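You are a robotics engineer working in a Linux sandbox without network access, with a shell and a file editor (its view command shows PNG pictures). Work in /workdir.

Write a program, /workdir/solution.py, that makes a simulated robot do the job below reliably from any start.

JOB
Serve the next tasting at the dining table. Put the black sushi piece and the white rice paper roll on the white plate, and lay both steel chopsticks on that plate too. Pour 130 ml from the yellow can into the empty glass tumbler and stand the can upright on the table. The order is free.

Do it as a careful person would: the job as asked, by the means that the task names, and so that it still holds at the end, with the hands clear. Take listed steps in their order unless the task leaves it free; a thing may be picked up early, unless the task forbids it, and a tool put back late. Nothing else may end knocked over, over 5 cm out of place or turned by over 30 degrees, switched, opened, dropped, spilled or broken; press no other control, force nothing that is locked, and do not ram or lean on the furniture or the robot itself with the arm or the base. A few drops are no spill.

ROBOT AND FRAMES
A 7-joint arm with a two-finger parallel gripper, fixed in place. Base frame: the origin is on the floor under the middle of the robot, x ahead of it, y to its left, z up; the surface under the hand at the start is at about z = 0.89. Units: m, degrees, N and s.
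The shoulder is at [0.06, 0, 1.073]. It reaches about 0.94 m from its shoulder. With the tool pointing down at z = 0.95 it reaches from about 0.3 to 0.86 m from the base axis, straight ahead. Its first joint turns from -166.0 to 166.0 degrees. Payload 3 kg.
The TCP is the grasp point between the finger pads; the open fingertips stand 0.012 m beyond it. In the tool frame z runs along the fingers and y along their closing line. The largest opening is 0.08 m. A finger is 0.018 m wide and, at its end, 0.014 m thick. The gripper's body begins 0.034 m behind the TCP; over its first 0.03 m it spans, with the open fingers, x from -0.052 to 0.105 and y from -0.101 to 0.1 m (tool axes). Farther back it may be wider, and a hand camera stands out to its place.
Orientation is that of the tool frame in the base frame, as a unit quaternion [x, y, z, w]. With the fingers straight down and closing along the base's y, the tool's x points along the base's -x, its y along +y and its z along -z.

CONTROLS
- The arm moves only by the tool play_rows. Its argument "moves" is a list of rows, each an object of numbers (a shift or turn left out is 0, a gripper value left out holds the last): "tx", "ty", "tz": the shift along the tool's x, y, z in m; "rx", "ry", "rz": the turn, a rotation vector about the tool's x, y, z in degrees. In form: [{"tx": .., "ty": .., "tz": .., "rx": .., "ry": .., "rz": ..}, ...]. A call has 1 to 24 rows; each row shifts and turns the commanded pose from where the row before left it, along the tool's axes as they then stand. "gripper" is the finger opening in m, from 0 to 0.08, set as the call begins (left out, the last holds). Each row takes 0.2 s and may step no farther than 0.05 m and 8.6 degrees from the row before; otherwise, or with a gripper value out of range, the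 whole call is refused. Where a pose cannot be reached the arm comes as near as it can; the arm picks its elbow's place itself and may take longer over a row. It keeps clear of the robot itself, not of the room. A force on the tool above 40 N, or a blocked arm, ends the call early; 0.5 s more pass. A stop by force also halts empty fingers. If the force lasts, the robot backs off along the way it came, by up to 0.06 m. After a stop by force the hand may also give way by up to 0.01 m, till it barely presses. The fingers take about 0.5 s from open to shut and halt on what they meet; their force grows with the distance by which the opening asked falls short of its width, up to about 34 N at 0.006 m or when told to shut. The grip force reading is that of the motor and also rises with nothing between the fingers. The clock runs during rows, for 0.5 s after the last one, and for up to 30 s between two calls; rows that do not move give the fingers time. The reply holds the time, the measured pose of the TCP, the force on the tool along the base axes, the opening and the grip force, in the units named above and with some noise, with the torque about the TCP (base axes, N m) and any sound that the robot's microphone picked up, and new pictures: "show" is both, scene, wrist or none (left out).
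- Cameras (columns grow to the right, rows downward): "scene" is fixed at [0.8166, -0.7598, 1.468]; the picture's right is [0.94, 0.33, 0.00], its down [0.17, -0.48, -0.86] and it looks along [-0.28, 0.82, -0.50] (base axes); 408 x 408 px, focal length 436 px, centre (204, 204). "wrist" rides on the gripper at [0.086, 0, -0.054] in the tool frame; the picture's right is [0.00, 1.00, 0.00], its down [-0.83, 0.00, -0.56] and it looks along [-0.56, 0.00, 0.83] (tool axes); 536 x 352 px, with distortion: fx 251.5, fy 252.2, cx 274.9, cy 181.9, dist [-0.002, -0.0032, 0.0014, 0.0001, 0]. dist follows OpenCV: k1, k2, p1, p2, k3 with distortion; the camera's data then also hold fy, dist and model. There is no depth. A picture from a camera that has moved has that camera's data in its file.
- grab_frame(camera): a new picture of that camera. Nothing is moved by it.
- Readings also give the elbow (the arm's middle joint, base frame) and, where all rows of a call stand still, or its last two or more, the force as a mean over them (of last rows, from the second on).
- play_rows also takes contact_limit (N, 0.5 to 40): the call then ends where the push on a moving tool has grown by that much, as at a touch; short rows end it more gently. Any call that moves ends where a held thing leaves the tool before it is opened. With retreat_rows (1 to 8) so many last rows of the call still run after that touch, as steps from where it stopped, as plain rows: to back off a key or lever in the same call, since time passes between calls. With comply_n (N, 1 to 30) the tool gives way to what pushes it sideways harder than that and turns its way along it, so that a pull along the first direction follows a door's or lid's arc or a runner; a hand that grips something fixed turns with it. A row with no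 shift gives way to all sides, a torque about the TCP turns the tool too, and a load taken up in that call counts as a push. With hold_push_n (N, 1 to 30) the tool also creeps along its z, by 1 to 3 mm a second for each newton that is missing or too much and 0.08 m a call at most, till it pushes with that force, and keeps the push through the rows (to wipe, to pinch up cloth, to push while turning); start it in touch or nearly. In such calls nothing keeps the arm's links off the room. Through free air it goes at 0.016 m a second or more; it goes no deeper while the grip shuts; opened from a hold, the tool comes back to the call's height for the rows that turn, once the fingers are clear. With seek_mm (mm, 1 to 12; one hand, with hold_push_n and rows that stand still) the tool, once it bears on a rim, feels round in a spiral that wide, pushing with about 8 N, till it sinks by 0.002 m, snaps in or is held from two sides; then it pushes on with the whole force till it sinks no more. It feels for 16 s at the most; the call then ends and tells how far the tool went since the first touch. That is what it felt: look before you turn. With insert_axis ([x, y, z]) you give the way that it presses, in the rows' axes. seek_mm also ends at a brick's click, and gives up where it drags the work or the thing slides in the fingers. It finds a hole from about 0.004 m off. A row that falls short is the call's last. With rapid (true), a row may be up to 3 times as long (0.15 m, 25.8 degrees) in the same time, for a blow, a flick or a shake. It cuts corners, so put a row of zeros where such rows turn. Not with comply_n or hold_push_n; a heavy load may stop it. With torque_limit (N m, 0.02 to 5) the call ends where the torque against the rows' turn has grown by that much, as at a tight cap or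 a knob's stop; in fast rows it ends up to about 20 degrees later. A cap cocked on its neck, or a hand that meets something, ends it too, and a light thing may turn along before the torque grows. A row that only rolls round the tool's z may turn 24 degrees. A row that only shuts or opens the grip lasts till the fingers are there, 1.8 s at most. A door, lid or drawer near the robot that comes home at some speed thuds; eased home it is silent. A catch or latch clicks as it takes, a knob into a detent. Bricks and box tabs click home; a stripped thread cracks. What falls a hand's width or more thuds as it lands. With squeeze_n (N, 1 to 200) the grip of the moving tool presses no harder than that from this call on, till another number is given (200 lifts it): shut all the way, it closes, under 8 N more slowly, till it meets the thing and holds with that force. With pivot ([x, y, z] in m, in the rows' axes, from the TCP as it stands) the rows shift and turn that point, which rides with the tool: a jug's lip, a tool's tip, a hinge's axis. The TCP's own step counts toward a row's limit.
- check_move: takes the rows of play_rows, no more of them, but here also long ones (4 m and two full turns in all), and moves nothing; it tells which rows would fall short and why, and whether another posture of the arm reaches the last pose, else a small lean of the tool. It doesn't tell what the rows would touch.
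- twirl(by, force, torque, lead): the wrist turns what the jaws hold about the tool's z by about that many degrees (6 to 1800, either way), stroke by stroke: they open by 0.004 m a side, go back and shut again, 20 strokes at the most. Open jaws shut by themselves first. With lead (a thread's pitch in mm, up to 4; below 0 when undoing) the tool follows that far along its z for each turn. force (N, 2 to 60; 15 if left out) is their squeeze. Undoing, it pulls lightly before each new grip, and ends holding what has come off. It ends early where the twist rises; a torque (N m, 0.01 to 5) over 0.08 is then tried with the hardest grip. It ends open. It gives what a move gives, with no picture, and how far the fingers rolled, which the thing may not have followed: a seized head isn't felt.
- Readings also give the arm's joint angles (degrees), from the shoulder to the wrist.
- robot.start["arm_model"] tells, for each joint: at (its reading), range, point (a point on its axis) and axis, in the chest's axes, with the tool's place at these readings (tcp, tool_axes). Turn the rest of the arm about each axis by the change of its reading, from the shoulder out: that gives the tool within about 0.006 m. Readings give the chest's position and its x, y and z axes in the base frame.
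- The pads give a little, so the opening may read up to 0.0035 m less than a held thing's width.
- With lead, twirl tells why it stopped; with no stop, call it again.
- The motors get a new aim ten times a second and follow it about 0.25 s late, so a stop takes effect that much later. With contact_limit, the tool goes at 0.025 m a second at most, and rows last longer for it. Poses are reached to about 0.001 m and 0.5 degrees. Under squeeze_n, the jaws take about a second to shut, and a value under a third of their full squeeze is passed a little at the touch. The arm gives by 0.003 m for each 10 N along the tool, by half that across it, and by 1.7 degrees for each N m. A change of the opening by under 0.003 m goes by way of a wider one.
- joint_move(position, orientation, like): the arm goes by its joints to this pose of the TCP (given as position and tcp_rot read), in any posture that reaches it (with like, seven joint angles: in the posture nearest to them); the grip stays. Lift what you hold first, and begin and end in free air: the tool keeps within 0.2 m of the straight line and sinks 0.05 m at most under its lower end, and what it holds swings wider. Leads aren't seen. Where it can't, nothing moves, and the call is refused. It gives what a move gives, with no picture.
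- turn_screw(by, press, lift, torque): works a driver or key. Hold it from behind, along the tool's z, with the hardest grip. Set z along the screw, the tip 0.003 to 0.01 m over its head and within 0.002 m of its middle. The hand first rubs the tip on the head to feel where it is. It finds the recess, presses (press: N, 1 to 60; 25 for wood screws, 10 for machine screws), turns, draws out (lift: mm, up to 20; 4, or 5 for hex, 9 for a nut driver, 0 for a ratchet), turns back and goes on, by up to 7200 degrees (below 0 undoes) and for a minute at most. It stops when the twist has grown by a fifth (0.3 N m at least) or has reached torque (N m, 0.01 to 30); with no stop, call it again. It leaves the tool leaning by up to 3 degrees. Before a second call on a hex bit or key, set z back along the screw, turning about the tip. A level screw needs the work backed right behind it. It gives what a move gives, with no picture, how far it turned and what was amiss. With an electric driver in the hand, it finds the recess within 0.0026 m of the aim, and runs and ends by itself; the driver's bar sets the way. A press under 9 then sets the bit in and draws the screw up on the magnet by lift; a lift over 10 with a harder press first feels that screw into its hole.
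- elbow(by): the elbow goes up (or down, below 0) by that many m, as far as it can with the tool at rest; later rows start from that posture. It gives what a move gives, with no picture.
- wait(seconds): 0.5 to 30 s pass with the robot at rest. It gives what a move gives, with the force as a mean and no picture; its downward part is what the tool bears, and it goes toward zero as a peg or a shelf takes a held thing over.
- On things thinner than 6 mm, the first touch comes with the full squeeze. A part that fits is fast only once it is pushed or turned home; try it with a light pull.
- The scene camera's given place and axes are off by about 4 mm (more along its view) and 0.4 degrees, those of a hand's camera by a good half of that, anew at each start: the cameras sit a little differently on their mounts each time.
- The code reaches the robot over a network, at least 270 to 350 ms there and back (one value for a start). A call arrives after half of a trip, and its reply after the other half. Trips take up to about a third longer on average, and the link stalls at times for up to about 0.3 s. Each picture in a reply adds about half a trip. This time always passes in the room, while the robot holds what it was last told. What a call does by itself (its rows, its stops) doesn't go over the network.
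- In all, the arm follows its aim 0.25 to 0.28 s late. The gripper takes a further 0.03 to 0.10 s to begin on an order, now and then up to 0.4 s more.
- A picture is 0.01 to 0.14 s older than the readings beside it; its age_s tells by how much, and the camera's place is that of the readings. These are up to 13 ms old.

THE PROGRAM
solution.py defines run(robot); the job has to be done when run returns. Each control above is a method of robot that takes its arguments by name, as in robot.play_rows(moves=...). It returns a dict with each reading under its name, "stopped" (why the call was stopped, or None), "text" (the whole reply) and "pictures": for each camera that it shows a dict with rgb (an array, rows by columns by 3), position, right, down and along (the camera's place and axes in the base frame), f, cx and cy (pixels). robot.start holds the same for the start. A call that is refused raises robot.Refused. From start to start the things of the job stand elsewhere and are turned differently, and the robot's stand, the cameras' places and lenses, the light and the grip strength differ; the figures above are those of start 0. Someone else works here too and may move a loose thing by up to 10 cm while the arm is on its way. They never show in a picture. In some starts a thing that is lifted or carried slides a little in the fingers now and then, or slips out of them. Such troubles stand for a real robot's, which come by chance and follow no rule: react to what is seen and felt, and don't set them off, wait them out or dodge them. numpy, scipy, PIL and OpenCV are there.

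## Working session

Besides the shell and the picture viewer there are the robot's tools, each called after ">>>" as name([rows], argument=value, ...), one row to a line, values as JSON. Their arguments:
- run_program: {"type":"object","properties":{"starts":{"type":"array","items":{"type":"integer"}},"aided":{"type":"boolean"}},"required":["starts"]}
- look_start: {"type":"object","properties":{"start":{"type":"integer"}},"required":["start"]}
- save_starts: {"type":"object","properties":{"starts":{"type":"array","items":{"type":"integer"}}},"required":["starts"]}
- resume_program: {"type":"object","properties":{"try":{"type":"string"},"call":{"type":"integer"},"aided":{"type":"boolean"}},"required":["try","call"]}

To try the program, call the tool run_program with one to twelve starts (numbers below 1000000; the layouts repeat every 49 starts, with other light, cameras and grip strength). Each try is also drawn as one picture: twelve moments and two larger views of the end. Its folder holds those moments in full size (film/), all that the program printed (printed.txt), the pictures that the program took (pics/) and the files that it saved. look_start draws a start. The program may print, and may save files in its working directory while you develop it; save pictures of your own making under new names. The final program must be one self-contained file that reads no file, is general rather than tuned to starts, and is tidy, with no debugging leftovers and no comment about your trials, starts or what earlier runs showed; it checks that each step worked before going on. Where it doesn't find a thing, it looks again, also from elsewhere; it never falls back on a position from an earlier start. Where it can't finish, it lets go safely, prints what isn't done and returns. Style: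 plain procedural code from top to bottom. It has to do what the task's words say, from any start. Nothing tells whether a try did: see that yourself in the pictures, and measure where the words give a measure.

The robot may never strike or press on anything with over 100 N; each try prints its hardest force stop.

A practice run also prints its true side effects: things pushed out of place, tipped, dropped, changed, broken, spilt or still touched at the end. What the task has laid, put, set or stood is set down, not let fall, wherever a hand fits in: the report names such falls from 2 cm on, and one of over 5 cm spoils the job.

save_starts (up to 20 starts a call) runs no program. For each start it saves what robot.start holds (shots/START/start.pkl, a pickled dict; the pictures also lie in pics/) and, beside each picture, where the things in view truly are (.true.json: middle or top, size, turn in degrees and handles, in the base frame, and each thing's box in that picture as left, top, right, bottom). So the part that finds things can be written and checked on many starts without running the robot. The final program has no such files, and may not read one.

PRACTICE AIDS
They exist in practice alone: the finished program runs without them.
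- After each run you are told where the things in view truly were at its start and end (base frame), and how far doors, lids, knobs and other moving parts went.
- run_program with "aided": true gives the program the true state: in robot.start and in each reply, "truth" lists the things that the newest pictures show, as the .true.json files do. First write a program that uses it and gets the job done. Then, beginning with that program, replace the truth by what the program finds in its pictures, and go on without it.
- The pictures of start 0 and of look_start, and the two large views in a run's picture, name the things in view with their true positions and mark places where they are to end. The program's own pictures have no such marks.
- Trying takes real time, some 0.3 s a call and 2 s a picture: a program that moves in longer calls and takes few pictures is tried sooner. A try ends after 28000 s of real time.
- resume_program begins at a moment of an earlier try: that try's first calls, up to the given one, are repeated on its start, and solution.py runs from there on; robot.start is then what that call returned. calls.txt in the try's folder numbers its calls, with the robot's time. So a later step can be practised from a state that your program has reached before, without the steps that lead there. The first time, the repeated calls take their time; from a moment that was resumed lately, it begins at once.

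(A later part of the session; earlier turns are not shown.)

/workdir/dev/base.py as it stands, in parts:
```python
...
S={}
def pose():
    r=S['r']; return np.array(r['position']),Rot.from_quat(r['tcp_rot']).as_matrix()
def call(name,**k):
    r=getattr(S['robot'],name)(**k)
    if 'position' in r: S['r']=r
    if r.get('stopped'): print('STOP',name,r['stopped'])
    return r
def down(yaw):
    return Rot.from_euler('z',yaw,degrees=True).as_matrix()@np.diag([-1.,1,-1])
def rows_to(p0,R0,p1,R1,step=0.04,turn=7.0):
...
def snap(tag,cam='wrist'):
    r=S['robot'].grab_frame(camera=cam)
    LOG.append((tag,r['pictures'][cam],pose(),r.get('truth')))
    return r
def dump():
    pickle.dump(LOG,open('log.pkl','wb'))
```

View /workdir/dev/m1.png

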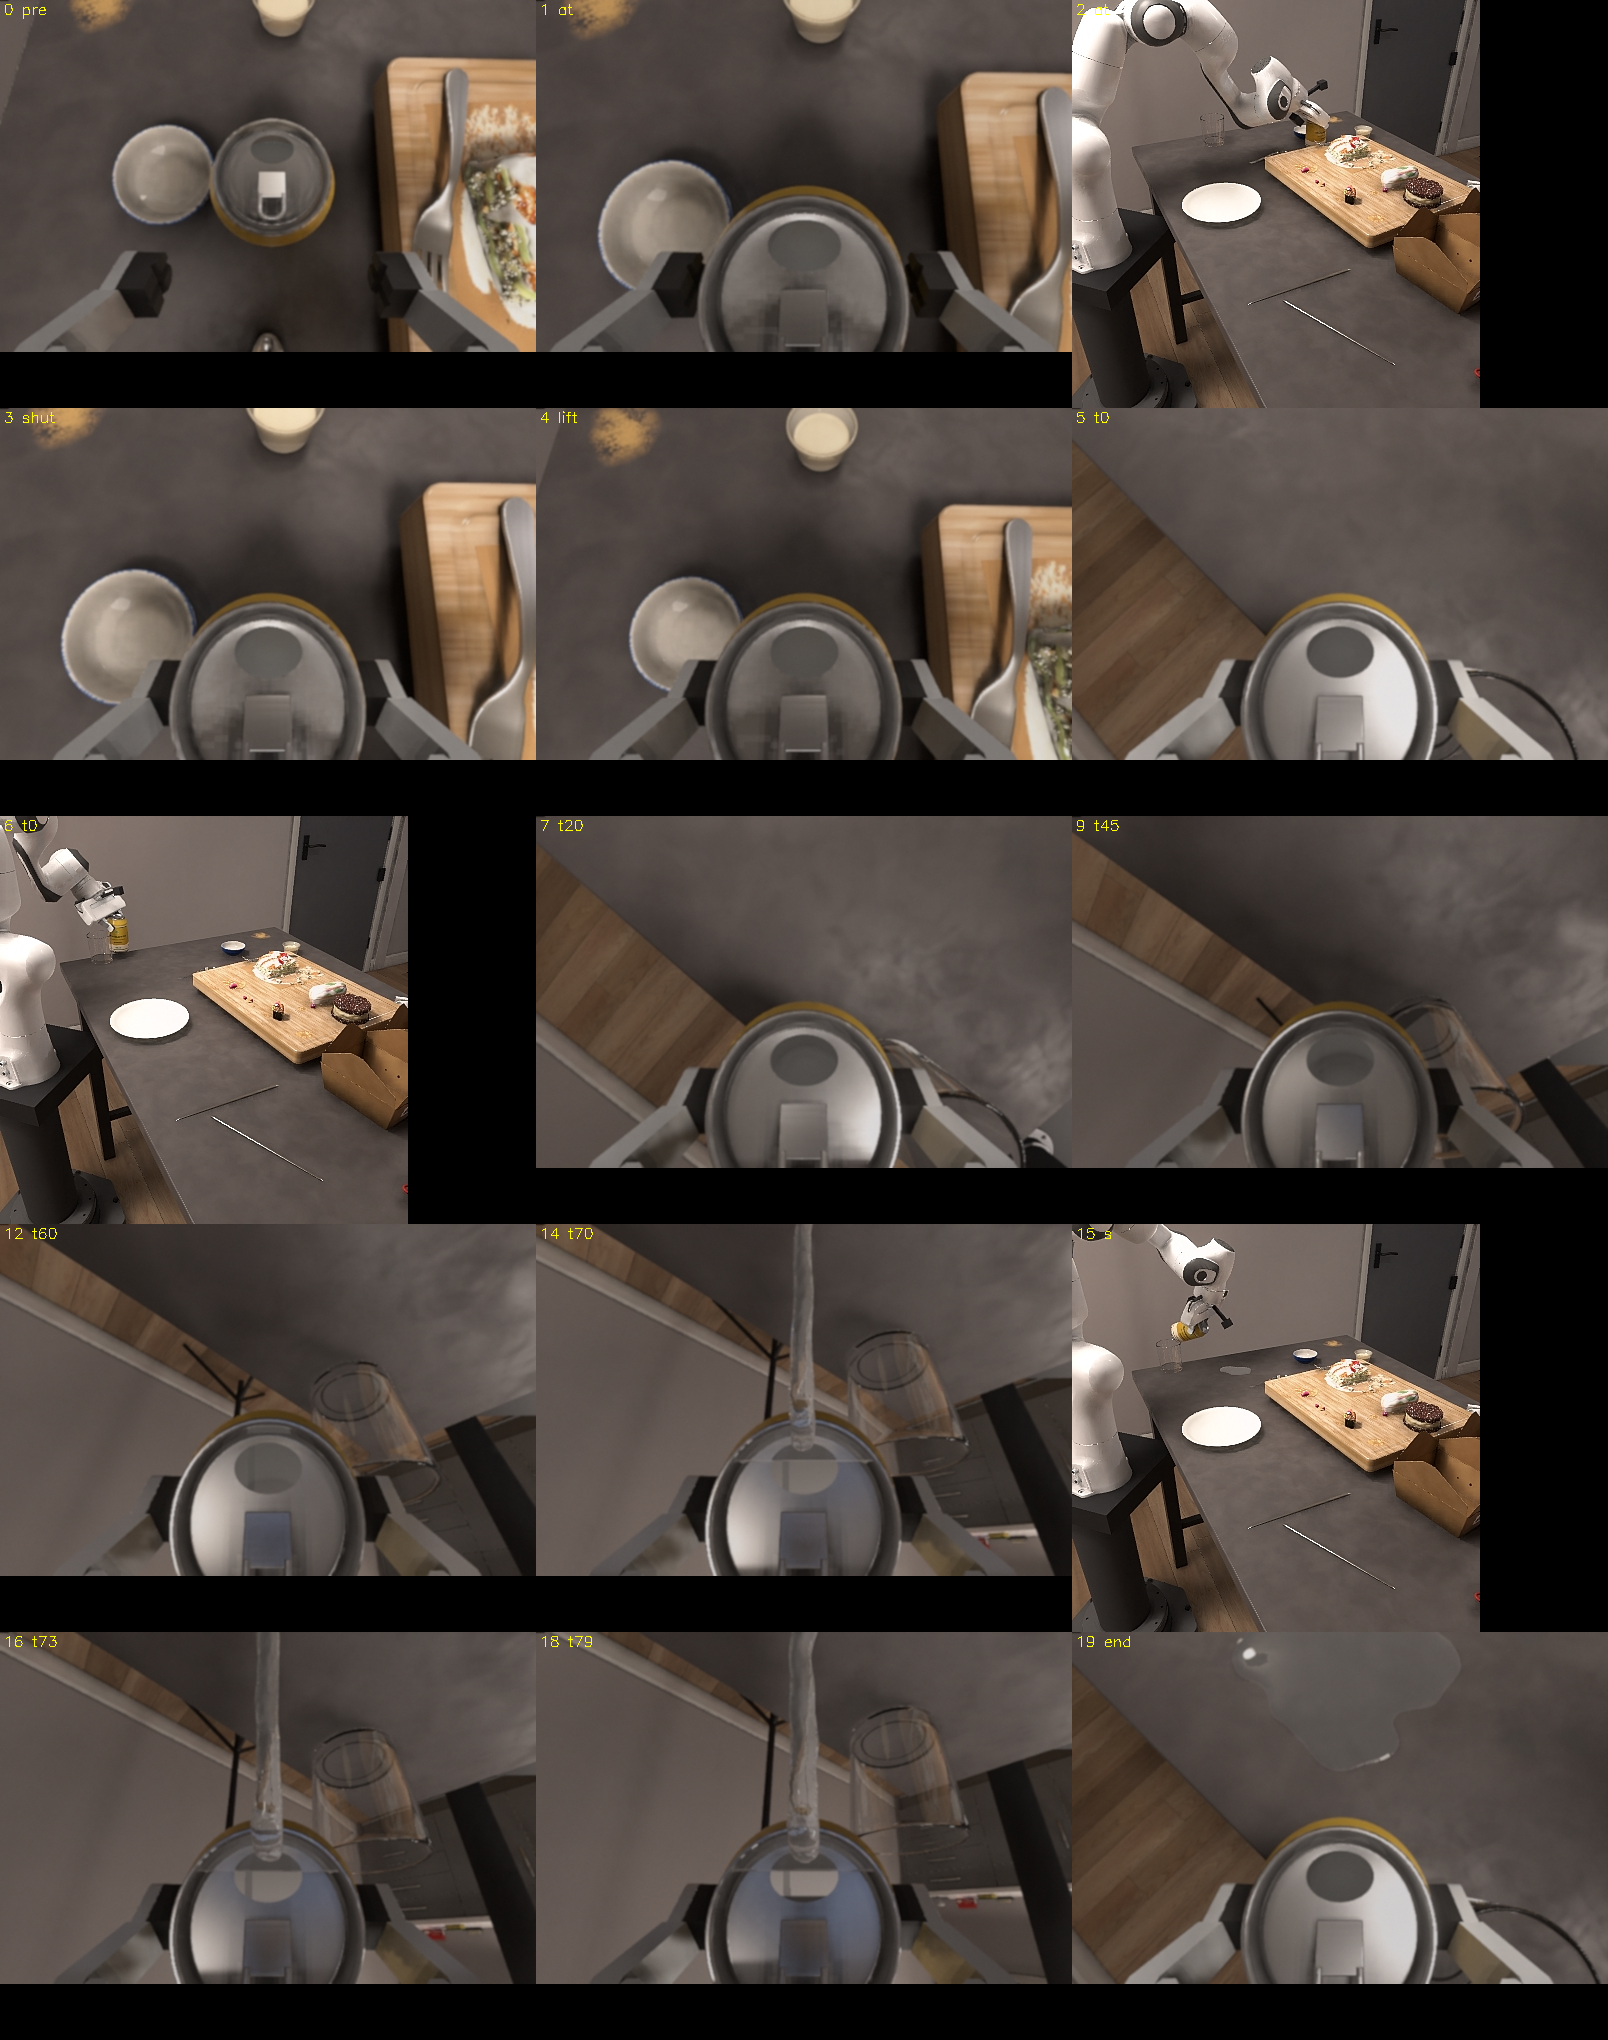

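```bash
cd /workdir; cat > dev/kin.py <<'E'
UP=np.array([0,0,1.])
def setup_arm(start):
    m=start['arm_model']; c=np.array(start['chest position']); A=np.array(start['chest axes']).T
    ax=np.array(m['axis'])@A.T; ax/=np.linalg.norm(ax,axis=1,keepdims=True)
    S['arm']=dict(at=np.radians(m['at']),lim=np.radians(m['range']),pt=np.array(m['point'])@A.T+c,
        ax=ax,tcp=A@m['tcp']+c,R=Rot.from_matrix(A@np.array(m['tool_axes']).T).as_matrix(),K=np.cross(np.eye(3),ax[:,None]))
def fk(q):
    m=S['arm']; n=len(q); R=np.tile(np.eye(3),(n,1,1)); t=np.zeros((n,3)); ax=[];pt=[]
    for i in range(7):
        ax.append(R@m['ax'][i]); pt.append(R@m['pt'][i]+t)
        d=(q[:,i]-m['at'][i])[:,None,None]; K=m['K'][i]
        R=R@(np.eye(3)+np.sin(d)*K+(1-np.cos(d))*(K@K)); t=pt[-1]-R@m['pt'][i]
    p=R@m['tcp']+t; ax=np.stack(ax,1); pt=np.stack(pt,1)
    return p,R@m['R'],np.concatenate([np.cross(ax,p[:,None]-pt),0.3*ax],2).transpose(0,2,1),pt
def twist(R):
    return np.degrees(np.arctan2(-R[...,1,0]-R[...,0,1],R[...,1,1]-R[...,0,0]))
def bearing(p):
    return np.degrees(np.arctan2(p[...,1],p[...,0]-0.06))
def heading(p,R):
    return (twist(R)-bearing(p)+138)%360-138
def ik(p,R,q=None,n=30):
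    lim=S['arm']['lim']; mid=lim.mean(1); half=(lim[:,1]-lim[:,0])/2
    if q is None:
        q=np.tile(np.radians([0,10,0,110,0,65,0]),(len(p),1)); q[:,0]=np.radians(bearing(p)); q[:,6]=-np.radians(heading(p,R))
    for it in range(n):
        p0,R0,J,_=fk(q)
        e=np.c_[p-p0,0.3*Rot.from_matrix(R@R0.transpose(0,2,1)).as_rotvec()]
        g=-((q-mid)/half)**5*0.25; g[:,2]-=0.05*q[:,2]
        g*=it<n-6
        dq=g+(J.transpose(0,2,1)@np.linalg.solve(J@J.transpose(0,2,1)+1e-4*np.eye(6),e[...,None]-J@g[...,None]))[...,0]
        dq*=np.minimum(1,0.3/(1e-9+abs(dq).max(1,keepdims=True)))
        q=np.clip(q+dq,lim[:,0],lim[:,1])
    err=np.linalg.norm(e,axis=1)
    room=np.minimum(q-lim[:,0],lim[:,1]-q); room[:,3]=np.minimum(room[:,3],q[:,3]-np.radians(27))
    return q,np.where(err<0.002,np.degrees(room.min(1)),-1000*err)
def spin(a): return Rot.from_euler('z',a,degrees=True).as_matrix()
def dirv(a): return np.array([np.cos(np.radians(a)),np.sin(np.radians(a)),0])
def oblique(az,pitch,top=True):
    b=np.radians(pitch); u=dirv(az)
    z=np.cos(b)*u-np.sin(b)*UP; x=(np.sin(b)*u+np.cos(b)*UP)*(1 if top else -1)
    return np.c_[x,np.cross(z,x),z]
E
cat > dev/t1.py <<'E'
exec(open('dev/base.py').read()); exec(open('dev/kin.py').read())
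setup_arm(pickle.load(open('shots/0/start.pkl','rb')))
q=np.radians([[25.6, 46.4, -9.4, 52.3, 6.7, 82.1, -0.8]]); print(fk(q)[0])
print(twist(down(30)),twist(oblique(30,45)))
AZ=range(-180,180,20)
for alpha,delta in ((45,0),(45,30),(45,45),(45,-45),(45,60),(45,-60),(40,50)):
  print('pour',alpha,delta,'\n    ',''.join('%4d'%a for a in AZ))
  for r in (0.18,0.2,0.23,0.26,0.3,0.4,0.5,0.6):
    P=[];Rs=[]
    for az in AZ:
        u=dirv(az)
        for t in (0,20,40,60,75,90):
            T=Rot.from_rotvec(np.radians(t)*np.cross(UP,u)).as_matrix()
            R=T@oblique(az-delta,alpha)
            lip=np.array([0.06+r,0,1.007+max(0,50-t)*0.001])-u*(0.018+max(0,50-t)*0.001)
            P.append(lip-T@(0.028*UP+0.027*u));Rs.append(R)
    P=np.array(P);Rs=np.array(Rs)
    q,m=ik(P,Rs); m=m.reshape(len(AZ),-1).min(1)
    pts=P[:,None]+np.einsum('nij,kj->nki',Rs,np.array([[0,.1,-.05],[0,-.1,-.05],[.105,0,-.05]]))
    cl=np.hypot(pts[...,0]-0.06,pts[...,1]).min(1).reshape(len(AZ),-1).min(1)
    print('%.2f'%r,''.join(('%3d'%x+('*' if c<0.14 else ' ')) if x>=0 else '  . ' for x,c in zip(m,cl)))
E
time python3 dev/t1.py
```

```text
[[0.7746 0.2684 1.0504]]
29.999999999999996 -150.0
pour 45 0 
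     -180-160-140-120-100 -80 -60 -40 -20   0  20  40  60  80 100 120 140 160
0.18   .   .   .   .   .   .   .   .   .   .   .   .   .   .   .   .   .   . 
0.20   .   .   .   .   .   .   .   .   .   .   .   .   .   .   .   .   .   . 
0.23   .   .   .   .   .   .   .   .   .   .   .   .   .   .   .   .   .   . 
0.26   .   .   .   .   1   2   .   .   .   .   .   .   .   2   .   .   .   . 
0.30   .   .   .   1   7   7   2   .   .   .   .   .   3   7   5   .   .   . 
0.40   5  12  14  18  23  22  15   1   .   .   .   .   .   .   5  16  13   9 
0.50  21  32  33  36  41  40  30  17   8   0   7   .   .   .   0   9  18  26 
0.60   .   .   .  31  60  60  47  34  27  16   1   .   .   .   5  14   .   . 
pour 45 30 
     -180-160-140-120-100 -80 -60 -40 -20   0  20  40  60  80 100 120 140 160
0.18   .   .   .   .   2*  4*  1*  .   .   .   .   .   .   .   .   .   .   . 
0.20   .   .   .   0   5*  6*  3*  .   .   .   .   .   .   .   .   .   .   . 
0.23   .   .   .   3   9  10   7*  .   .   .   .   .   .   .   .   .   .   . 
0.26   .   .   0   7  14  15  10   0*  .   .   .   .   .   .   .   .   .   . 
0.30   .   0   6  13  20  21  15   3*  .   .   .   .   .   .   .   .   .   . 
0.40  17  17  23  30  37  37  29  14   0   .   .   .   .  10   6   2   1   2 
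0.50  34  32  37  48  57  57  45  29  15   8   1   8   .   .   .   .  10   9 
0.60   .   .   .   .  34  54  42  34  32  26  18   .   .   .   .   .   .   . 
pour 45 45 
     -180-160-140-120-100 -80 -60 -40 -20   0  20  40  60  80 100 120 140 160
0.18   .   .   .   2*  7*  8*  6*  0*  .   .   .   .   .   .   .   .   .   . 
0.20   .   .   .   4  10  11   8*  2*  .   .   .   .   .   .   .   .   .   . 
0.23   .   .   0   8  14  15  12   3*  .   .   .   .   .   .   .   .   .   . 
0.26   .   .   4  13  19  20  15   5*  .   .   .   .   .   .   .   .   .   . 
0.30   .   2  11  19  26  26  21   9   .   .   .   .   .   .   .   .   .   . 
0.40  16  19  27  36  44  44  35  21   7   .   .   .   .   .   .   .   .   0 
0.50  33  37  39  47  61  65  52  36  22  11   8   4   .   .   .   .   .  32 
0.60   .   .   .   .  18  40  25  15  25  29  28  19   .   .   .   .   1  23 
pour 45 -45 
     -180-160-140-120-100 -80 -60 -40 -20   0  20  40  60  80 100 120 140 160
0.18   .   .   .   .   .   .   .   .   .   .   .   0*  6*  8*  7*  1*  .   . 
0.20   .   .   .   .   .   .   .   .   .   .   .   2*  8* 11  10   4   .   . 
0.23   .   .   .   .   .   .   .   .   .   .   .   4* 12  15  14   8   0   . 
0.26   .   .   .   .   .   .   .   .   .   .   .   3* 12  20  19  12   4   . 
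0.30   .   .   .   .   .   .   .   .   .   .   .   0   9  19  26  19  10   2 
0.40  16   0   .   0   6   2   .   .   .   .   .   1  11  21  29  36  27  19 
0.50  33  32   .  17  24  20  13   4   .   .   0  11  20  27  35  41  39  37 
0.60   .  23   1  23  31  30  21   2   .   .   5  14  25  36  18   .   .   . 
pour 45 60 
     -180-160-140-120-100 -80 -60 -40 -20   0  20  40  60  80 100 120 140 160
0.18   .   .   .   6* 10  12   9*  4*  .   .   .   .   .   .   .   .   .   . 
0.20   .   .   0*  9  14  15  12   5*  .   .   .   .   .   .   .   .   .   . 
0.23   .   .   4  13  18  19  16   8*  .   .   .   .   .   .   .   .   .   . 
0.26   .   .   8  17  23  24  20  10   .   .   .   .   .   .   .   .   .   . 
0.30   .   5  15  24  30  31  26  14   2*  .   .   .   .   .   .   .   .   . 
0.40  15  21  31  41  49  50  41  27  14   1   .   .   .   .   .   .   .  14 
0.50  32  39  44  47  58  58  49  43  29  16  10   6  10   .   .   .   .  31 
0.60  13   .   .   .   .  25   .   .  12  34  28  32   .   .   .   .   .  34 
pour 45 -60 
     -180-160-140-120-100 -80 -60 -40 -20   0  20  40  60  80 100 120 140 160
0.18   .   .   .   .   .   .   .   .   .   .   .   4*  9* 11  10   6*  .   . 
0.20   .   .   .   .   .   .   .   .   .   .   .   5* 12  14  13   8   0*  . 
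0.23   .   .   .   .   .   .   .   .   .   .   .   8* 16  19  18  13   4   . 
0.26   .   .   .   .   .   .   .   .   .   .   0*  9  18  24  23  17   8   . 
0.30   .   .   .   .   .   .   .   .   .   .   .   9  18  27  30  24  14   5 
0.40  15  14   .   .   0   .   .   .   .   .   2  13  23  31  39  41  31  21 
0.50  32  31   .   .   .   2   .   .   .   .  10  22  31  39  45  48  44  39 
0.60  13  34   .   .   4   5   .   .   .   1   .   .   .  25   .   .   .   . 
pour 40 50 
     -180-160-140-120-100 -80 -60 -40 -20   0  20  40  60  80 100 120 140 160
0.18   .   .   .   5* 10  11   8*  2*  .   .   .   .   .   .   .   .   .   . 
0.20   .   .   0*  8  13  14  11*  4*  .   .   .   .   .   .   .   .   .   . 
0.23   .   .   4  12  18  18  15   6*  .   .   .   .   .   .   .   .   .   . 
0.26   .   0   9  17  23  23  18   8*  .   .   .   .   .   .   .   .   .   . 
0.30   .   6  15  23  30  30  24  12   .   .   .   .   .   .   .   .   .   . 
0.40  17  22  31  40  48  48  39  24   9   .   .   .   .   2   1   .   .  17 
0.50  34  37  33  40  55  65  56  39  24  12  10   1   .   .   .   .   .  33 
0.60   .   .   .   .   .  31  14  10  29  30  28  11   .   .   .   .   1  27 
real	0m7.661s
user	0m7.265s
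sys	0m0.228s
```

```bash
cd /workdir; cat > dev/mot.py <<'E'
CAM=np.array([0.086,0,-0.054])
def play(poses,step=0.045,turn=8.0,**k):
    p0,R0=pose(); rows=[]
    for p,R in poses:
        rows+=rows_to(p0,R0,p,R,step,turn); p0,R0=p,R
    for i in range(0,len(rows),24):
        r=call('play_rows',moves=rows[i:i+24],**k)
        if r['stopped']: break
    return r
def arc(p0,R0,p1,R1,step=0.04,turn=7.0):
    b0,b1=bearing(p0),bearing(p1); r0,r1=np.hypot(p0[0]-.06,p0[1]),np.hypot(p1[0]-.06,p1[1])
    d=heading(p1,R1)+b1-heading(p0,R0)-b0
    rv=Rot.from_matrix(R0.T@spin(-d)@R1).as_rotvec()
    L=np.linalg.norm([np.radians(b1-b0)*max(r0,r1),r1-r0,p1[2]-p0[2]])
    n=max(1,int(np.ceil(max(L/step,(abs(d)+np.degrees(np.linalg.norm(rv)))/turn))))
    return [(np.array([.06,0,p0[2]+s*(p1[2]-p0[2])])+(r0+s*(r1-r0))*dirv(b0+s*(b1-b0)),spin(s*d)@R0@Rot.from_rotvec(s*rv).as_matrix()) for s in np.arange(1,n+1)/n]
def go(p,R,**k):
    r=play(arc(*pose(),p,R),**k); p1,R1=pose()
    e=np.linalg.norm(p1-p),np.degrees(Rot.from_matrix(R1.T@R).magnitude())
    if e[0]>0.004 or e[1]>1.5: print('SHORT',e,r['joint angles'])
    return r
def overhead(c,h):
    R=oblique(bearing(c)+h-180,56)
    return c-R@CAM,R
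def view_pose(c):
    H=np.arange(-60,181,30); C=[overhead(c,h) for h in H]
    q,m=ik(np.array([a for a,b in C]),np.array([b for a,b in C]))
    return C[np.argmax(np.minimum(m,25)-0.02*abs(H-heading(*pose())))]
E
cat dev/base.py dev/kin.py dev/mot.py > solution.py; cat >> solution.py <<'E'
def run(robot):
    S['robot']=robot; S['r']=robot.start; setup_arm(robot.start)
    T={}
    def note(r):
        for t in r['truth']: T[t['name'],tuple(np.round(t.get('centre',[0,0]),2))]=t
    note(robot.start)
    B=[-62,-34,-6,22,50,78]
    if bearing(pose()[0])>8: B=B[::-1]
    for b in B:
        go(*overhead(np.array([.06,0,1.40])+0.55*dirv(b),90)); note(snap('survey')); print(S['r']['t'],S['r']['joint angles'])
    H={'sparkling water can':1.19,'tumbler':1.2,'side plate':1.2,'steel chopstick':1.17,'sushi piece':1.17,'rice paper roll':1.19}
    L=[t for t in T.values() if t['name'] in H]; L.sort(key=lambda t:bearing(np.array(t['centre']))*(1 if B[0]>0 else -1))
    for t in L:
        go(*view_pose(np.r_[t['centre'][:2],H[t['name']]])); snap(t['name']); print(t['name'],S['r']['t'],S['r']['joint angles'])
    dump()
E
```

```text
(no output)
```

>>> run_program(starts=[1,2,3,4,5,6,7,8,9,10,11,13], aided=true)

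```text
start 1: the program ran to its end; ended at 42 s after 26 calls; force stops 0; side effects: none; picture: runs/005_start1/film.png
truly, at the start (base frame, m): steel chopstick middle [0.399, -0.674, 0.893], turned 25.0 degrees; side plate middle [0.318, -0.338, 0.9], turned -21.0 degrees; sushi piece middle [0.595, -0.434, 0.958]; rice paper roll middle [0.755, -0.418, 0.966]; sparkling water can middle [0.957, -0.097, 0.95], turned 171.0 degrees; tumbler middle [0.492, 0.101, 0.936], turned 72.0 degrees; pickled cabbage bit middle [0.576, -0.248, 0.95], turned -90.0 degrees; teaspoon middle [0.575, -0.02, 0.897], turned 6.0 degrees; courgette lasagne middle [0.745, -0.199, 0.963]; pickled cabbage bit middle [0.57, -0.321, 0.949], turned -90.0 degrees; steel fork middle [0.773, -0.128, 0.955], turned -11.0 degrees; pickled cabbage bit middle [0.579, -0.339, 0.948], turned -90.0 degrees; nut cheese crumb middle [0.703, -0.279, 0.951], turned -90.0 degrees; brown paper liner middle [0.757, -0.217, 0.945]; nut cheese crumb middle [0.73, -0.303, 0.948], turned -90.0 degrees; nut cheese crumb middle [0.755, -0.301, 0.949], turned -90.0 degrees
truly, at the end (base frame, m): steel chopstick middle [0.399, -0.674, 0.893], turned 25.0 degrees; side plate middle [0.318, -0.338, 0.9], turned -21.0 degrees; steel chopstick middle [0.248, -0.719, 0.893], turned -105.0 degrees; sushi piece middle [0.595, -0.434, 0.958]; rice paper roll middle [0.755, -0.418, 0.966]; sparkling water can middle [0.957, -0.097, 0.95], turned 171.0 degrees; tumbler middle [0.492, 0.101, 0.936], turned 72.0 degrees; dessert takeaway box front flap middle [0.567, -0.719, 0.982], turned to 100.0 degrees (shut 0.0, open 100.0); dessert takeaway box left flap middle [0.626, -0.625, 0.98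], turned to 88.0 degrees (shut 0.0, open 100.0); dessert takeaway box middle [0.639, -0.707, 0.922], turned -81.0 degrees; dessert takeaway box right flap middle [0.654, -0.797, 0.979], turned to 104.0 degrees (shut 0.0, open 100.0); dessert takeaway box back flap middle [0.705, -0.697, 0.982], turned to 86.0 degrees (shut 0.0, open 100.0)
truly, parts that move: ring pull turns from 0 (shut) to 80 (open) degrees: 16 at the start, 16 to 16 on the way, 16 at the end; lasagne takeaway box left flap turns from 0 (shut) to 100 (open) degrees: 90 at the start, 90 to 90 on the way, 90 at the end; dessert takeaway box left flap turns from 0 (shut) to 100 (open) degrees: 88 at the start, 88 to 88 on the way, 88 at the end; dessert takeaway box front flap turns from 0 (shut) to 100 (open) degrees: 100 at the start, 100 to 100 on the way, 100 at the end; dessert takeaway box right flap turns from 0 (shut) to 100 (open) degrees: 104 at the start, 104 to 104 on the way, 104 at the end; dessert takeaway box back flap turns from 0 (shut) to 100 (open) degrees: 86 at the start, 86 to 86 on the way, 86 at the end; lasagne takeaway box front flap turns from 0 (shut) to 100 (open) degrees: 84 at the start, 84 to 84 on the way, 84 at the end
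3.1 [-23.7, 5.4, -23.0, 81.0, -31.2, 102.2, -79.3]
5.8 [-8.5, 4.0, -9.1, 82.7, -33.1, 101.7, -78.4]
8.6 [6.4, 4.9, 4.9, 81.0, -33.4, 103.1, -77.6]
11.5 [21.6, 5.1, 18.8, 81.5, -34.7, 103.2, -76.6]
SHORT (np.float64(0.004943371741068386), np.float64(0.1334831671706331)) [36.6, 5.2, 32.4, 81.2, -36.0, 104.0, -77.0]
14.2 [36.6, 5.2, 32.4, 81.2, -36.0, 104.0, -77.0]
SHORT (np.float64(0.006538397620343448), np.float64(0.410580739274082)) [53.2, 7.5, 46.4, 81.0, -38.5, 104.9, -74.4]
16.8 [53.2, 7.5, 46.4, 81.0, -38.5, 104.9, -74.4]
tumbler 21.6 [18.6, -14.2, 11.3, 130.3, -30.3, 76.4, -63.4]
sparkling water can 25.7 [-15.0, 45.1, 14.5, 60.8, -14.4, 41.5, -173.7]
rice paper roll 29.0 [-40.3, 23.9, 10.4, 95.3, -7.5, 27.0, -175.6]
sushi piece 31.4 [-47.5, 4.9, 8.4, 124.2, -2.5, 17.1, -178.1]
side plate 34.9 [-52.0, -32.2, 15.0, 149.2, -30.3, 55.8, -89.7]
steel chopstick 39.0 [-61.8, 28.1, 9.8, 84.1, -41.7, 62.5, -92.4]
steel chopstick 41.1 [-69.0, 25.0, 3.6, 88.8, -39.2, 59.4, -91.9]

start 2: the program ran to its end; ended at 43 s after 26 calls; force stops 0; side effects: none; picture: runs/005_start2/film.png
truly, at the start (base frame, m): steel chopstick middle [0.301, -0.453, 0.893], turned -89.0 degrees; side plate middle [0.363, -0.165, 0.9], turned -115.0 degrees; steel chopstick middle [0.345, -0.679, 0.893], turned -57.0 degrees; sushi piece middle [0.645, -0.384, 0.958]; rice paper roll middle [0.805, -0.368, 0.966]; sparkling water can middle [0.83, 0.035, 0.95], turned -163.0 degrees; tumbler middle [0.324, 0.064, 0.936], turned -18.0 degrees; pickled cabbage bit middle [0.626, -0.198, 0.95], turned -90.0 degrees; pickled cabbage bit middle [0.62, -0.271, 0.949], turned -90.0 degrees
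truly, at the end (base frame, m): steel chopstick middle [0.301, -0.453, 0.893], turned -89.0 degrees; side plate middle [0.363, -0.165, 0.9], turned -115.0 degrees; steel chopstick middle [0.345, -0.679, 0.893], turned -57.0 degrees; sushi piece middle [0.645, -0.384, 0.958]; rice paper roll middle [0.805, -0.368, 0.966]; sparkling water can middle [0.83, 0.035, 0.95], turned -163.0 degrees; tumbler middle [0.324, 0.064, 0.936], turned -18.0 degrees; dessert takeaway box front flap middle [0.617, -0.669, 0.982], turned to 100.0 degrees (shut 0.0, open 100.0); dessert takeaway box left flap middle [0.676, -0.575, 0.98], turned to 88.0 degrees (shut 0.0, open 100.0); dessert takeaway box right flap middle [0.704, -0.747, 0.979], turned to 104.0 degrees (shut 0.0, open 100.0); dessert takeaway box middle [0.689, -0.657, 0.922], turned -81.0 degrees; dessert takeaway box back flap middle [0.755, -0.647, 0.982], turned to 86.0 degrees (shut 0.0, open 100.0); tongs middle [0.706, -0.835, 0.905], turned 2.0 degrees; lasagne takeaway box front flap middle [0.796, -0.661, 0.982], turned to 84.0 degrees (shut 0.0, open 100.0)
truly, parts that move: ring pull turns from 0 (shut) to 80 (open) degrees: 16 at the start, 16 to 16 on the way, 16 at the end; lasagne takeaway box left flap turns from 0 (shut) to 100 (open) degrees: 90 at the start, 90 to 90 on the way, 90 at the end; dessert takeaway box left flap turns from 0 (shut) to 100 (open) degrees: 88 at the start, 88 to 88 on the way, 88 at the end; dessert takeaway box back flap turns from 0 (shut) to 100 (open) degrees: 86 at the start, 86 to 86 on the way, 86 at the end; lasagne takeaway box back flap turns from 0 (shut) to 100 (open) degrees: 62 at the start, 62 to 62 on the way, 62 at the end; dessert takeaway box front flap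 turns from 0 (shut) to 100 (open) degrees: 100 at the start, 100 to 100 on the way, 100 at the end; dessert takeaway box right flap turns from 0 (shut) to 100 (open) degrees: 104 at the start, 104 to 104 on the way, 104 at the end; lasagne takeaway box front flap turns from 0 (shut) to 100 (open) degrees: 84 at the start, 84 to 84 on the way, 84 at the end
2.9 [-27.6, 4.9, -18.8, 81.3, -31.8, 102.1, -79.1]
5.7 [-12.1, 4.1, -5.1, 82.6, -33.1, 102.0, -77.7]
8.4 [3.0, 4.9, 8.4, 81.2, -33.9, 103.1, -77.4]
11.1 [18.4, 5.1, 22.0, 81.1, -35.0, 103.6, -77.1]
14.0 [34.1, 5.7, 35.8, 81.0, -36.2, 104.2, -75.7]
16.8 [49.8, 6.3, 49.0, 81.7, -37.6, 104.6, -75.4]
tumbler 21.6 [17.0, -32.1, 15.5, 143.1, -15.2, 92.8, -42.5]
sparkling water can 25.6 [6.1, 30.5, 8.0, 77.7, -40.2, 65.2, -94.9]
rice paper roll 29.1 [-25.3, 31.2, 3.7, 80.4, -29.6, 42.8, -129.2]
side plate 32.9 [-13.3, -30.3, 7.6, 144.7, -28.1, 80.4, -59.8]
sushi piece 36.3 [-21.1, 32.2, -0.2, 74.3, -33.2, 82.6, -70.9]
steel chopstick 39.7 [-33.8, -0.8, -12.6, 120.3, -34.0, 74.1, -60.6]
steel chopstick 42.5 [-46.9, 42.6, -14.3, 59.3, -24.4, 85.2, -77.5]

start 3: the program ran to its end; ended at 47 s after 27 calls; force stops 0; side effects: none; picture: runs/005_start3/film.png
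truly, at the start (base frame, m): steel chopstick middle [0.428, 0.148, 0.893], turned -80.0 degrees; side plate middle [0.24, 0.305, 0.9], turned -146.0 degrees; steel chopstick middle [0.63, 0.025, 0.893], turned -21.0 degrees; sushi piece middle [0.586, 0.397, 0.958]; rice paper roll middle [0.688, 0.522, 0.966]; sparkling water can middle [0.375, 0.762, 0.95], turned -40.0 degrees; tumbler middle [0.162, 0.507, 0.936], turned 13.0 degrees; ring pull middle [0.382, 0.756, 1.012], turned to 16.0 degrees (shut 0.0, open 80.0); pickled cabbage bit middle [0.441, 0.515, 0.95], turned -45.0 degrees; teaspoon middle [0.279, 0.675, 0.897], turned 51.0 degrees
truly, at the end (base frame, m): steel chopstick middle [0.428, 0.148, 0.893], turned -80.0 degrees; side plate middle [0.24, 0.305, 0.9], turned -146.0 degrees; steel chopstick middle [0.63, 0.025, 0.893], turned -21.0 degrees; sushi piece middle [0.586, 0.397, 0.958]; rice paper roll middle [0.688, 0.522, 0.966]; sparkling water can middle [0.375, 0.762, 0.95], turned -40.0 degrees; tumbler middle [0.162, 0.507, 0.936], turned 13.0 degrees; teaspoon middle [0.279, 0.675, 0.897], turned 51.0 degrees
truly, parts that move: ring pull turns from 0 (shut) to 80 (open) degrees: 16 at the start, 16 to 16 on the way, 16 at the end; dessert takeaway box left flap turns from 0 (shut) to 100 (open) degrees: 88 at the start, 88 to 88 on the way, 88 at the end; dessert takeaway box front flap turns from 0 (shut) to 100 (open) degrees: 100 at the start, 100 to 100 on the way, 100 at the end; dessert takeaway box back flap turns from 0 (shut) to 100 (open) degrees: 86 at the start, 86 to 86 on the way, 86 at the end; dessert takeaway box right flap turns from 0 (shut) to 100 (open) degrees: 104 at the start, 104 to 104 on the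 way, 104 at the end; lasagne takeaway box front flap turns from 0 (shut) to 100 (open) degrees: 84 at the start, 84 to 84 on the way, 84 at the end; lasagne takeaway box left flap turns from 0 (shut) to 100 (open) degrees: 90 at the start, 90 to 90 on the way, 90 at the end
7.3 [77.5, 4.8, 18.8, 81.6, -34.9, 103.3, -77.2]
10.0 [60.5, 4.5, 6.8, 82.1, -33.5, 102.5, -77.3]
12.6 [44.0, 4.4, -5.5, 81.7, -32.8, 102.6, -78.0]
15.4 [27.3, 4.8, -17.5, 81.9, -32.0, 101.5, -78.7]
18.0 [10.6, 5.3, -29.7, 81.4, -30.8, 101.7, -79.7]
20.7 [-6.2, 6.1, -42.3, 81.9, -29.3, 100.7, -80.5]
steel chopstick 26.4 [31.5, 8.8, -15.7, 109.3, -32.0, 74.1, -64.3]
SHORT (np.float64(0.004691409904129749), np.float64(0.43137310925083555)) [42.9, -20.1, -1.6, 140.5, -33.9, 74.9, -57.1]
steel chopstick 29.8 [42.9, -20.1, -1.6, 140.5, -33.9, 74.9, -57.1]
sushi piece 32.9 [49.0, 24.3, 1.1, 87.0, -34.2, 79.6, -67.5]
SHORT (np.float64(0.004387670718527377), np.float64(0.4582184585706842)) [45.8, 41.9, 5.3, 58.5, -37.2, 70.8, -100.2]
rice paper roll 35.1 [45.8, 41.9, 5.3, 58.5, -37.2, 70.8, -100.2]
SHORT (np.float64(0.004178603233091856), np.float64(0.5712756712922997)) [63.5, -31.1, 16.5, 145.2, -25.0, 76.9, -64.1]
side plate 39.2 [63.5, -31.1, 16.5, 145.2, -25.0, 76.9, -64.1]
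sparkling water can 43.7 [67.1, 46.9, 18.4, 52.4, -47.1, 75.4, -99.1]
tumbler 46.8 [66.2, -16.1, 23.7, 135.0, -33.3, 52.3, -89.8]

start 4: the program ran to its end; ended at 46 s after 27 calls; force stops 0; side effects: none; picture: runs/005_start4/film.png
truly, at the start (base frame, m): steel chopstick middle [0.593, -0.023, 0.893], turned 56.0 degrees; side plate middle [0.388, 0.122, 0.9], turned -101.0 degrees; steel chopstick middle [0.696, -0.152, 0.893], turned -5.0 degrees; sushi piece middle [0.727, 0.185, 0.958]; rice paper roll middle [0.829, 0.31, 0.966]; sparkling water can middle [0.554, 0.595, 0.95], turned 72.0 degrees; tumbler middle [0.226, 0.366, 0.936], turned -161.0 degrees; teaspoon middle [0.421, 0.463, 0.897], turned 51.0 degrees; ring pull middle [0.557, 0.604, 1.012], turned to 16.0 degrees (shut 0.0, open 80.0); pickled cabbage bit middle [0.582, 0.303, 0.95], turned -45.0 degrees; dip dish middle [0.481, 0.672, 0.905], turned -45.0 degrees
truly, at the end (base frame, m): steel chopstick middle [0.593, -0.023, 0.893], turned 56.0 degrees; side plate middle [0.388, 0.122, 0.9], turned -101.0 degrees; steel chopstick middle [0.696, -0.152, 0.893], turned -5.0 degrees; sushi piece middle [0.727, 0.185, 0.958]; rice paper roll middle [0.829, 0.31, 0.966]; sparkling water can middle [0.554, 0.595, 0.95], turned 72.0 degrees; tumbler middle [0.226, 0.366, 0.936], turned -161.0 degrees; teaspoon middle [0.421, 0.463, 0.897], turned 51.0 degrees; pickled cabbage bit middle [0.582, 0.303, 0.95], turned -45.0 degrees; ring pull middle [0.557, 0.604, 1.012], turned to 16.0 degrees (shut 0.0, open 80.0)
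truly, parts that move: ring pull turns from 0 (shut) to 80 (open) degrees: 16 at the start, 16 to 16 on the way, 16 at the end; dessert takeaway box left flap turns from 0 (shut) to 100 (open) degrees: 88 at the start, 88 to 88 on the way, 88 at the end; dessert takeaway box front flap turns from 0 (shut) to 100 (open) degrees: 100 at the start, 100 to 100 on the way, 100 at the end; dessert takeaway box right flap turns from 0 (shut) to 100 (open) degrees: 104 at the start, 104 to 104 on the way, 104 at the end; dessert takeaway box back flap turns from 0 (shut) to 100 (open) degrees: 86 at the start, 86 to 86 on the way, 86 at the end; lasagne takeaway box front flap turns from 0 (shut) to 100 (open) degrees: 84 at the start, 84 to 84 on the way, 84 at the end; lasagne takeaway box left flap turns from 0 (shut) to 100 (open) degrees: 90 at the start, 90 to 90 on the way, 90 at the end
7.3 [76.8, 4.8, 19.4, 81.6, -34.8, 103.2, -76.9]
10.3 [59.9, 4.6, 7.5, 81.4, -33.7, 103.0, -77.6]
13.0 [43.5, 4.7, -4.8, 81.8, -32.7, 102.3, -77.9]
15.9 [26.7, 5.0, -17.0, 81.3, -31.7, 101.9, -79.2]
18.6 [10.2, 5.1, -29.2, 81.8, -31.0, 101.7, -79.2]
21.2 [-6.4, 5.8, -41.7, 82.2, -29.7, 100.5, -80.1]
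steel chopstick 25.8 [17.3, 24.6, -22.0, 88.9, -25.6, 76.1, -72.0]
steel chopstick 28.1 [27.8, 2.2, -15.4, 116.7, -33.6, 73.9, -62.2]
sushi piece 30.8 [35.4, 31.6, -10.6, 76.0, -27.9, 81.1, -72.9]
side plate 34.0 [46.3, -29.8, -2.5, 144.5, -32.5, 81.8, -56.5]
rice paper roll 38.5 [35.3, 45.9, -7.9, 53.1, -27.5, 70.3, -104.7]
sparkling water can 42.0 [57.6, 30.8, 2.7, 77.2, -37.3, 63.9, -96.1]
tumbler 45.6 [72.8, -21.4, 11.8, 137.5, -29.1, 76.5, -62.1]

start 5: the program ran to its end; ended at 50 s after 27 calls; force stops 0; side effects: none; picture: runs/005_start5/film.png
truly, at the start (base frame, m): steel chopstick middle [0.523, 0.051, 0.893], turned 22.0 degrees; side plate middle [0.39, 0.197, 0.9], turned -117.0 degrees; steel chopstick middle [0.6, -0.073, 0.893], turned -128.0 degrees; sushi piece middle [0.692, 0.22, 0.958]; rice paper roll middle [0.794, 0.345, 0.966]; sparkling water can middle [0.519, 0.634, 0.95], turned -40.0 degrees; tumbler middle [0.272, 0.392, 0.936], turned -113.0 degrees; pickled cabbage bit middle [0.595, 0.282, 0.949], turned -45.0 degrees; pickled cabbage bit middle [0.547, 0.338, 0.95], turned -45.0 degrees
truly, at the end (base frame, m): steel chopstick middle [0.523, 0.051, 0.893], turned 22.0 degrees; side plate middle [0.39, 0.197, 0.9], turned -117.0 degrees; steel chopstick middle [0.6, -0.073, 0.893], turned -128.0 degrees; sushi piece middle [0.692, 0.22, 0.958]; rice paper roll middle [0.794, 0.345, 0.966]; sparkling water can middle [0.519, 0.634, 0.95], turned -40.0 degrees; tumbler middle [0.272, 0.392, 0.936], turned -113.0 degrees; teaspoon middle [0.385, 0.499, 0.897], turned 51.0 degrees; pickled cabbage bit middle [0.547, 0.338, 0.95], turned -45.0 degrees; dip dish middle [0.445, 0.707, 0.905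], turned -45.0 degrees; steel fork middle [0.602, 0.563, 0.955], turned 34.0 degrees; courgette lasagne middle [0.632, 0.493, 0.963]
truly, parts that move: ring pull turns from 0 (shut) to 80 (open) degrees: 16 at the start, 16 to 16 on the way, 16 at the end; dessert takeaway box front flap turns from 0 (shut) to 100 (open) degrees: 100 at the start, 100 to 100 on the way, 100 at the end; dessert takeaway box left flap turns from 0 (shut) to 100 (open) degrees: 88 at the start, 88 to 88 on the way, 88 at the end; dessert takeaway box back flap turns from 0 (shut) to 100 (open) degrees: 86 at the start, 86 to 86 on the way, 86 at the end; dessert takeaway box right flap turns from 0 (shut) to 100 (open) degrees: 104 at the start, 104 to 104 on the way, 104 at the end; lasagne takeaway box front flap turns from 0 (shut) to 100 (open) degrees: 84 at the start, 84 to 84 on the way, 84 at the end
7.5 [53.0, 6.7, 46.0, 81.0, -37.7, 105.1, -75.3]
11.1 [37.0, 5.5, 32.2, 81.6, -35.8, 103.5, -76.2]
13.9 [21.8, 4.7, 18.4, 81.3, -34.5, 103.8, -77.4]
17.6 [6.7, 4.4, 4.5, 81.7, -33.3, 102.6, -77.4]
20.6 [-8.3, 5.2, -9.4, 81.0, -32.5, 102.2, -78.5]
24.2 [-23.3, 4.5, -23.2, 82.4, -31.6, 101.5, -78.8]
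steel chopstick 28.8 [3.9, 4.5, 3.4, 113.9, -34.5, 74.9, -61.7]
SHORT (np.float64(0.004882557895706918), np.float64(0.4483320146862097)) [11.5, -8.9, 10.7, 129.5, -32.6, 72.0, -60.9]
steel chopstick 31.3 [11.5, -8.9, 10.7, 129.5, -32.6, 72.0, -60.9]
sushi piece 35.1 [20.1, 27.0, 15.1, 83.2, -39.7, 83.1, -65.6]
rice paper roll 38.6 [23.4, 41.9, 18.6, 60.9, -46.9, 72.5, -96.5]
side plate 42.2 [25.8, -26.3, 23.1, 140.5, -23.6, 74.6, -66.2]
sparkling water can 46.2 [42.7, 37.2, 31.1, 71.1, -53.4, 72.8, -92.1]
tumbler 49.6 [43.6, -32.8, 31.0, 147.8, -20.9, 50.3, -97.8]

start 6: the program ran to its end; ended at 47 s after 27 calls; force stops 0; side effects: none; picture: runs/005_start6/film.png
truly, at the start (base frame, m): steel chopstick middle [0.552, -0.105, 0.893], turned -77.0 degrees; side plate middle [0.39, 0.11, 0.9], turned -112.0 degrees; steel chopstick middle [0.706, -0.125, 0.893], turned -137.0 degrees; sushi piece middle [0.657, 0.185, 0.958]; rice paper roll middle [0.759, 0.31, 0.966]; sparkling water can middle [0.316, 0.62, 0.95], turned -147.0 degrees; tumbler middle [0.124, 0.276, 0.936], turned -70.0 degrees; pickled cabbage bit middle [0.559, 0.247, 0.949], turned -45.0 degrees; pickled cabbage bit middle [0.512, 0.303, 0.95], turned -45.0 degrees; pickled cabbage bit middle [0.73, 0.257, 0.951], turned -45.0 degrees; dessert takeaway box left flap middle [0.814, 0.072, 0.98], turned to 88.0 degrees (shut 0.0, open 100.0); nut cheese crumb middle [0.624, 0.371, 0.951], turned -45.0 degrees; bamboo serving board middle [0.667, 0.337, 0.917], turned -40.0 degrees; nut cheese crumb middle [0.66, 0.373, 0.948], turned -45.0 degrees; chocolate cookie sandwich middle [0.819, 0.243, 0.965]; nut cheese crumb middle [0.627, 0.41, 0.949], turned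 -48.0 degrees
truly, at the end (base frame, m): steel chopstick middle [0.552, -0.105, 0.893], turned -77.0 degrees; side plate middle [0.39, 0.11, 0.9], turned -112.0 degrees; steel chopstick middle [0.706, -0.125, 0.893], turned -137.0 degrees; sushi piece middle [0.657, 0.185, 0.958]; rice paper roll middle [0.759, 0.31, 0.966]; sparkling water can middle [0.316, 0.62, 0.95], turned -147.0 degrees; tumbler middle [0.124, 0.276, 0.936], turned -70.0 degrees; teaspoon middle [0.35, 0.463, 0.897], turned 51.0 degrees; pickled cabbage bit middle [0.512, 0.303, 0.95], turned -45.0 degrees
truly, parts that move: dessert takeaway box left flap turns from 0 (shut) to 100 (open) degrees: 88 at the start, 88 to 88 on the way, 88 at the end; ring pull turns from 0 (shut) to 80 (open) degrees: 16 at the start, 16 to 16 on the way, 16 at the end; dessert takeaway box front flap turns from 0 (shut) to 100 (open) degrees: 100 at the start, 100 to 100 on the way, 100 at the end; dessert takeaway box right flap turns from 0 (shut) to 100 (open) degrees: 104 at the start, 104 to 104 on the way, 104 at the end
7.6 [54.9, 6.3, 43.7, 81.1, -37.4, 104.8, -75.7]
10.4 [38.9, 5.2, 30.2, 81.5, -35.3, 103.9, -76.1]
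13.2 [23.4, 4.9, 16.4, 81.5, -34.2, 102.6, -77.6]
SHORT (np.float64(0.004114994936474289), np.float64(0.2807448312022897)) [8.5, 4.3, 2.8, 81.6, -33.5, 103.1, -77.6]
16.2 [8.5, 4.3, 2.8, 81.6, -33.5, 103.1, -77.6]
19.0 [-6.7, 4.7, -11.0, 81.6, -32.5, 102.0, -78.4]
21.8 [-22.0, 4.8, -24.8, 82.1, -31.0, 101.3, -79.2]
steel chopstick 26.0 [3.2, -2.4, 0.5, 122.5, -34.4, 73.5, -60.4]
steel chopstick 28.2 [2.1, 23.7, -0.6, 87.3, -33.2, 79.6, -68.0]
sushi piece 31.6 [19.8, 18.4, 12.3, 95.8, -37.5, 78.9, -63.8]
side plate 34.8 [26.1, -31.2, 13.2, 145.1, -25.8, 78.2, -63.6]
rice paper roll 38.2 [23.9, 29.5, 12.5, 79.2, -42.3, 65.9, -93.6]
sparkling water can 42.6 [47.9, 13.5, 32.8, 104.8, -46.9, 61.1, -85.7]
tumbler 46.1 [57.2, -35.7, 34.7, 142.0, -7.4, 89.5, -52.5]

start 7: the program ran to its end; ended at 48 s after 27 calls; force stops 0; side effects: none; picture: runs/005_start7/film.png
truly, at the start (base frame, m): steel chopstick middle [0.54, -0.085, 0.893], turned -178.0 degrees; side plate middle [0.353, 0.139, 0.9], turned 70.0 degrees; steel chopstick middle [0.776, -0.133, 0.893], turned 125.0 degrees; sushi piece middle [0.657, 0.185, 0.958]; rice paper roll middle [0.759, 0.31, 0.966]; sparkling water can middle [0.324, 0.573, 0.95], turned -165.0 degrees; tumbler middle [0.108, 0.288, 0.936], turned 102.0 degrees; pickled cabbage bit middle [0.559, 0.247, 0.949], turned -45.0 degrees; pickled cabbage bit middle [0.512, 0.303, 0.95], turned -45.0 degrees
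truly, at the end (base frame, m): steel chopstick middle [0.54, -0.085, 0.893], turned -178.0 degrees; side plate middle [0.353, 0.139, 0.9], turned 70.0 degrees; sushi piece middle [0.657, 0.185, 0.958]; rice paper roll middle [0.759, 0.31, 0.966]; sparkling water can middle [0.324, 0.573, 0.95], turned -165.0 degrees; tumbler middle [0.108, 0.288, 0.936], turned 102.0 degrees; ring pull middle [0.315, 0.57, 1.012], turned to 16.0 degrees (shut 0.0, open 80.0); teaspoon middle [0.35, 0.463, 0.897], turned 51.0 degrees
truly, parts that move: ring pull turns from 0 (shut) to 80 (open) degrees: 16 at the start, 16 to 16 on the way, 16 at the end; dessert takeaway box left flap turns from 0 (shut) to 100 (open) degrees: 88 at the start, 88 to 88 on the way, 88 at the end; dessert takeaway box front flap turns from 0 (shut) to 100 (open) degrees: 100 at the start, 100 to 100 on the way, 100 at the end; dessert takeaway box right flap turns from 0 (shut) to 100 (open) degrees: 104 at the start, 104 to 104 on the way, 104 at the end; dessert takeaway box back flap turns from 0 (shut) to 100 (open) degrees: 86 at the start, 86 to 86 on the way, 86 at the end; lasagne takeaway box front flap turns from 0 (shut) to 100 (open) degrees: 84 at the start, 84 to 84 on the way, 84 at the end; lasagne takeaway box left flap turns from 0 (shut) to 100 (open) degrees: 90 at the start, 90 to 90 on the way, 90 at the end; lasagne takeaway box right flap turns from 0 (shut) to 100 (open) degrees: 100 at the start, 100 to 100 on the way, 100 at the end
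7.5 [50.8, 6.8, 48.4, 81.3, -38.0, 105.1, -75.1]
10.3 [34.9, 5.7, 34.5, 81.1, -36.0, 104.0, -76.5]
13.2 [19.6, 4.6, 20.6, 81.7, -34.4, 103.2, -76.9]
16.0 [4.9, 4.6, 6.7, 81.5, -33.9, 102.8, -77.3]
18.8 [-10.2, 4.7, -7.6, 81.7, -32.3, 102.0, -78.4]
21.6 [-25.0, 4.8, -21.4, 82.0, -31.6, 101.5, -78.8]
steel chopstick 26.7 [2.2, 39.5, -1.2, 62.8, -32.8, 86.6, -73.5]
steel chopstick 29.5 [4.2, -4.8, 1.8, 125.0, -33.6, 73.3, -60.2]
sushi piece 32.5 [18.7, 18.4, 13.8, 95.6, -37.9, 79.4, -63.7]
rice paper roll 35.1 [20.1, 30.1, 17.7, 79.3, -45.2, 66.8, -92.2]
side plate 38.8 [24.9, -37.5, 21.4, 148.8, -19.9, 77.1, -68.0]
sparkling water can 42.8 [44.2, 23.1, 42.0, 91.7, -47.1, 87.5, -60.5]
tumbler 46.9 [66.1, -32.3, 30.1, 141.1, -10.1, 89.3, -49.2]

start 8: the program ran to its end; ended at 48 s after 27 calls; force stops 0; side effects: none; picture: runs/005_start8/film.png
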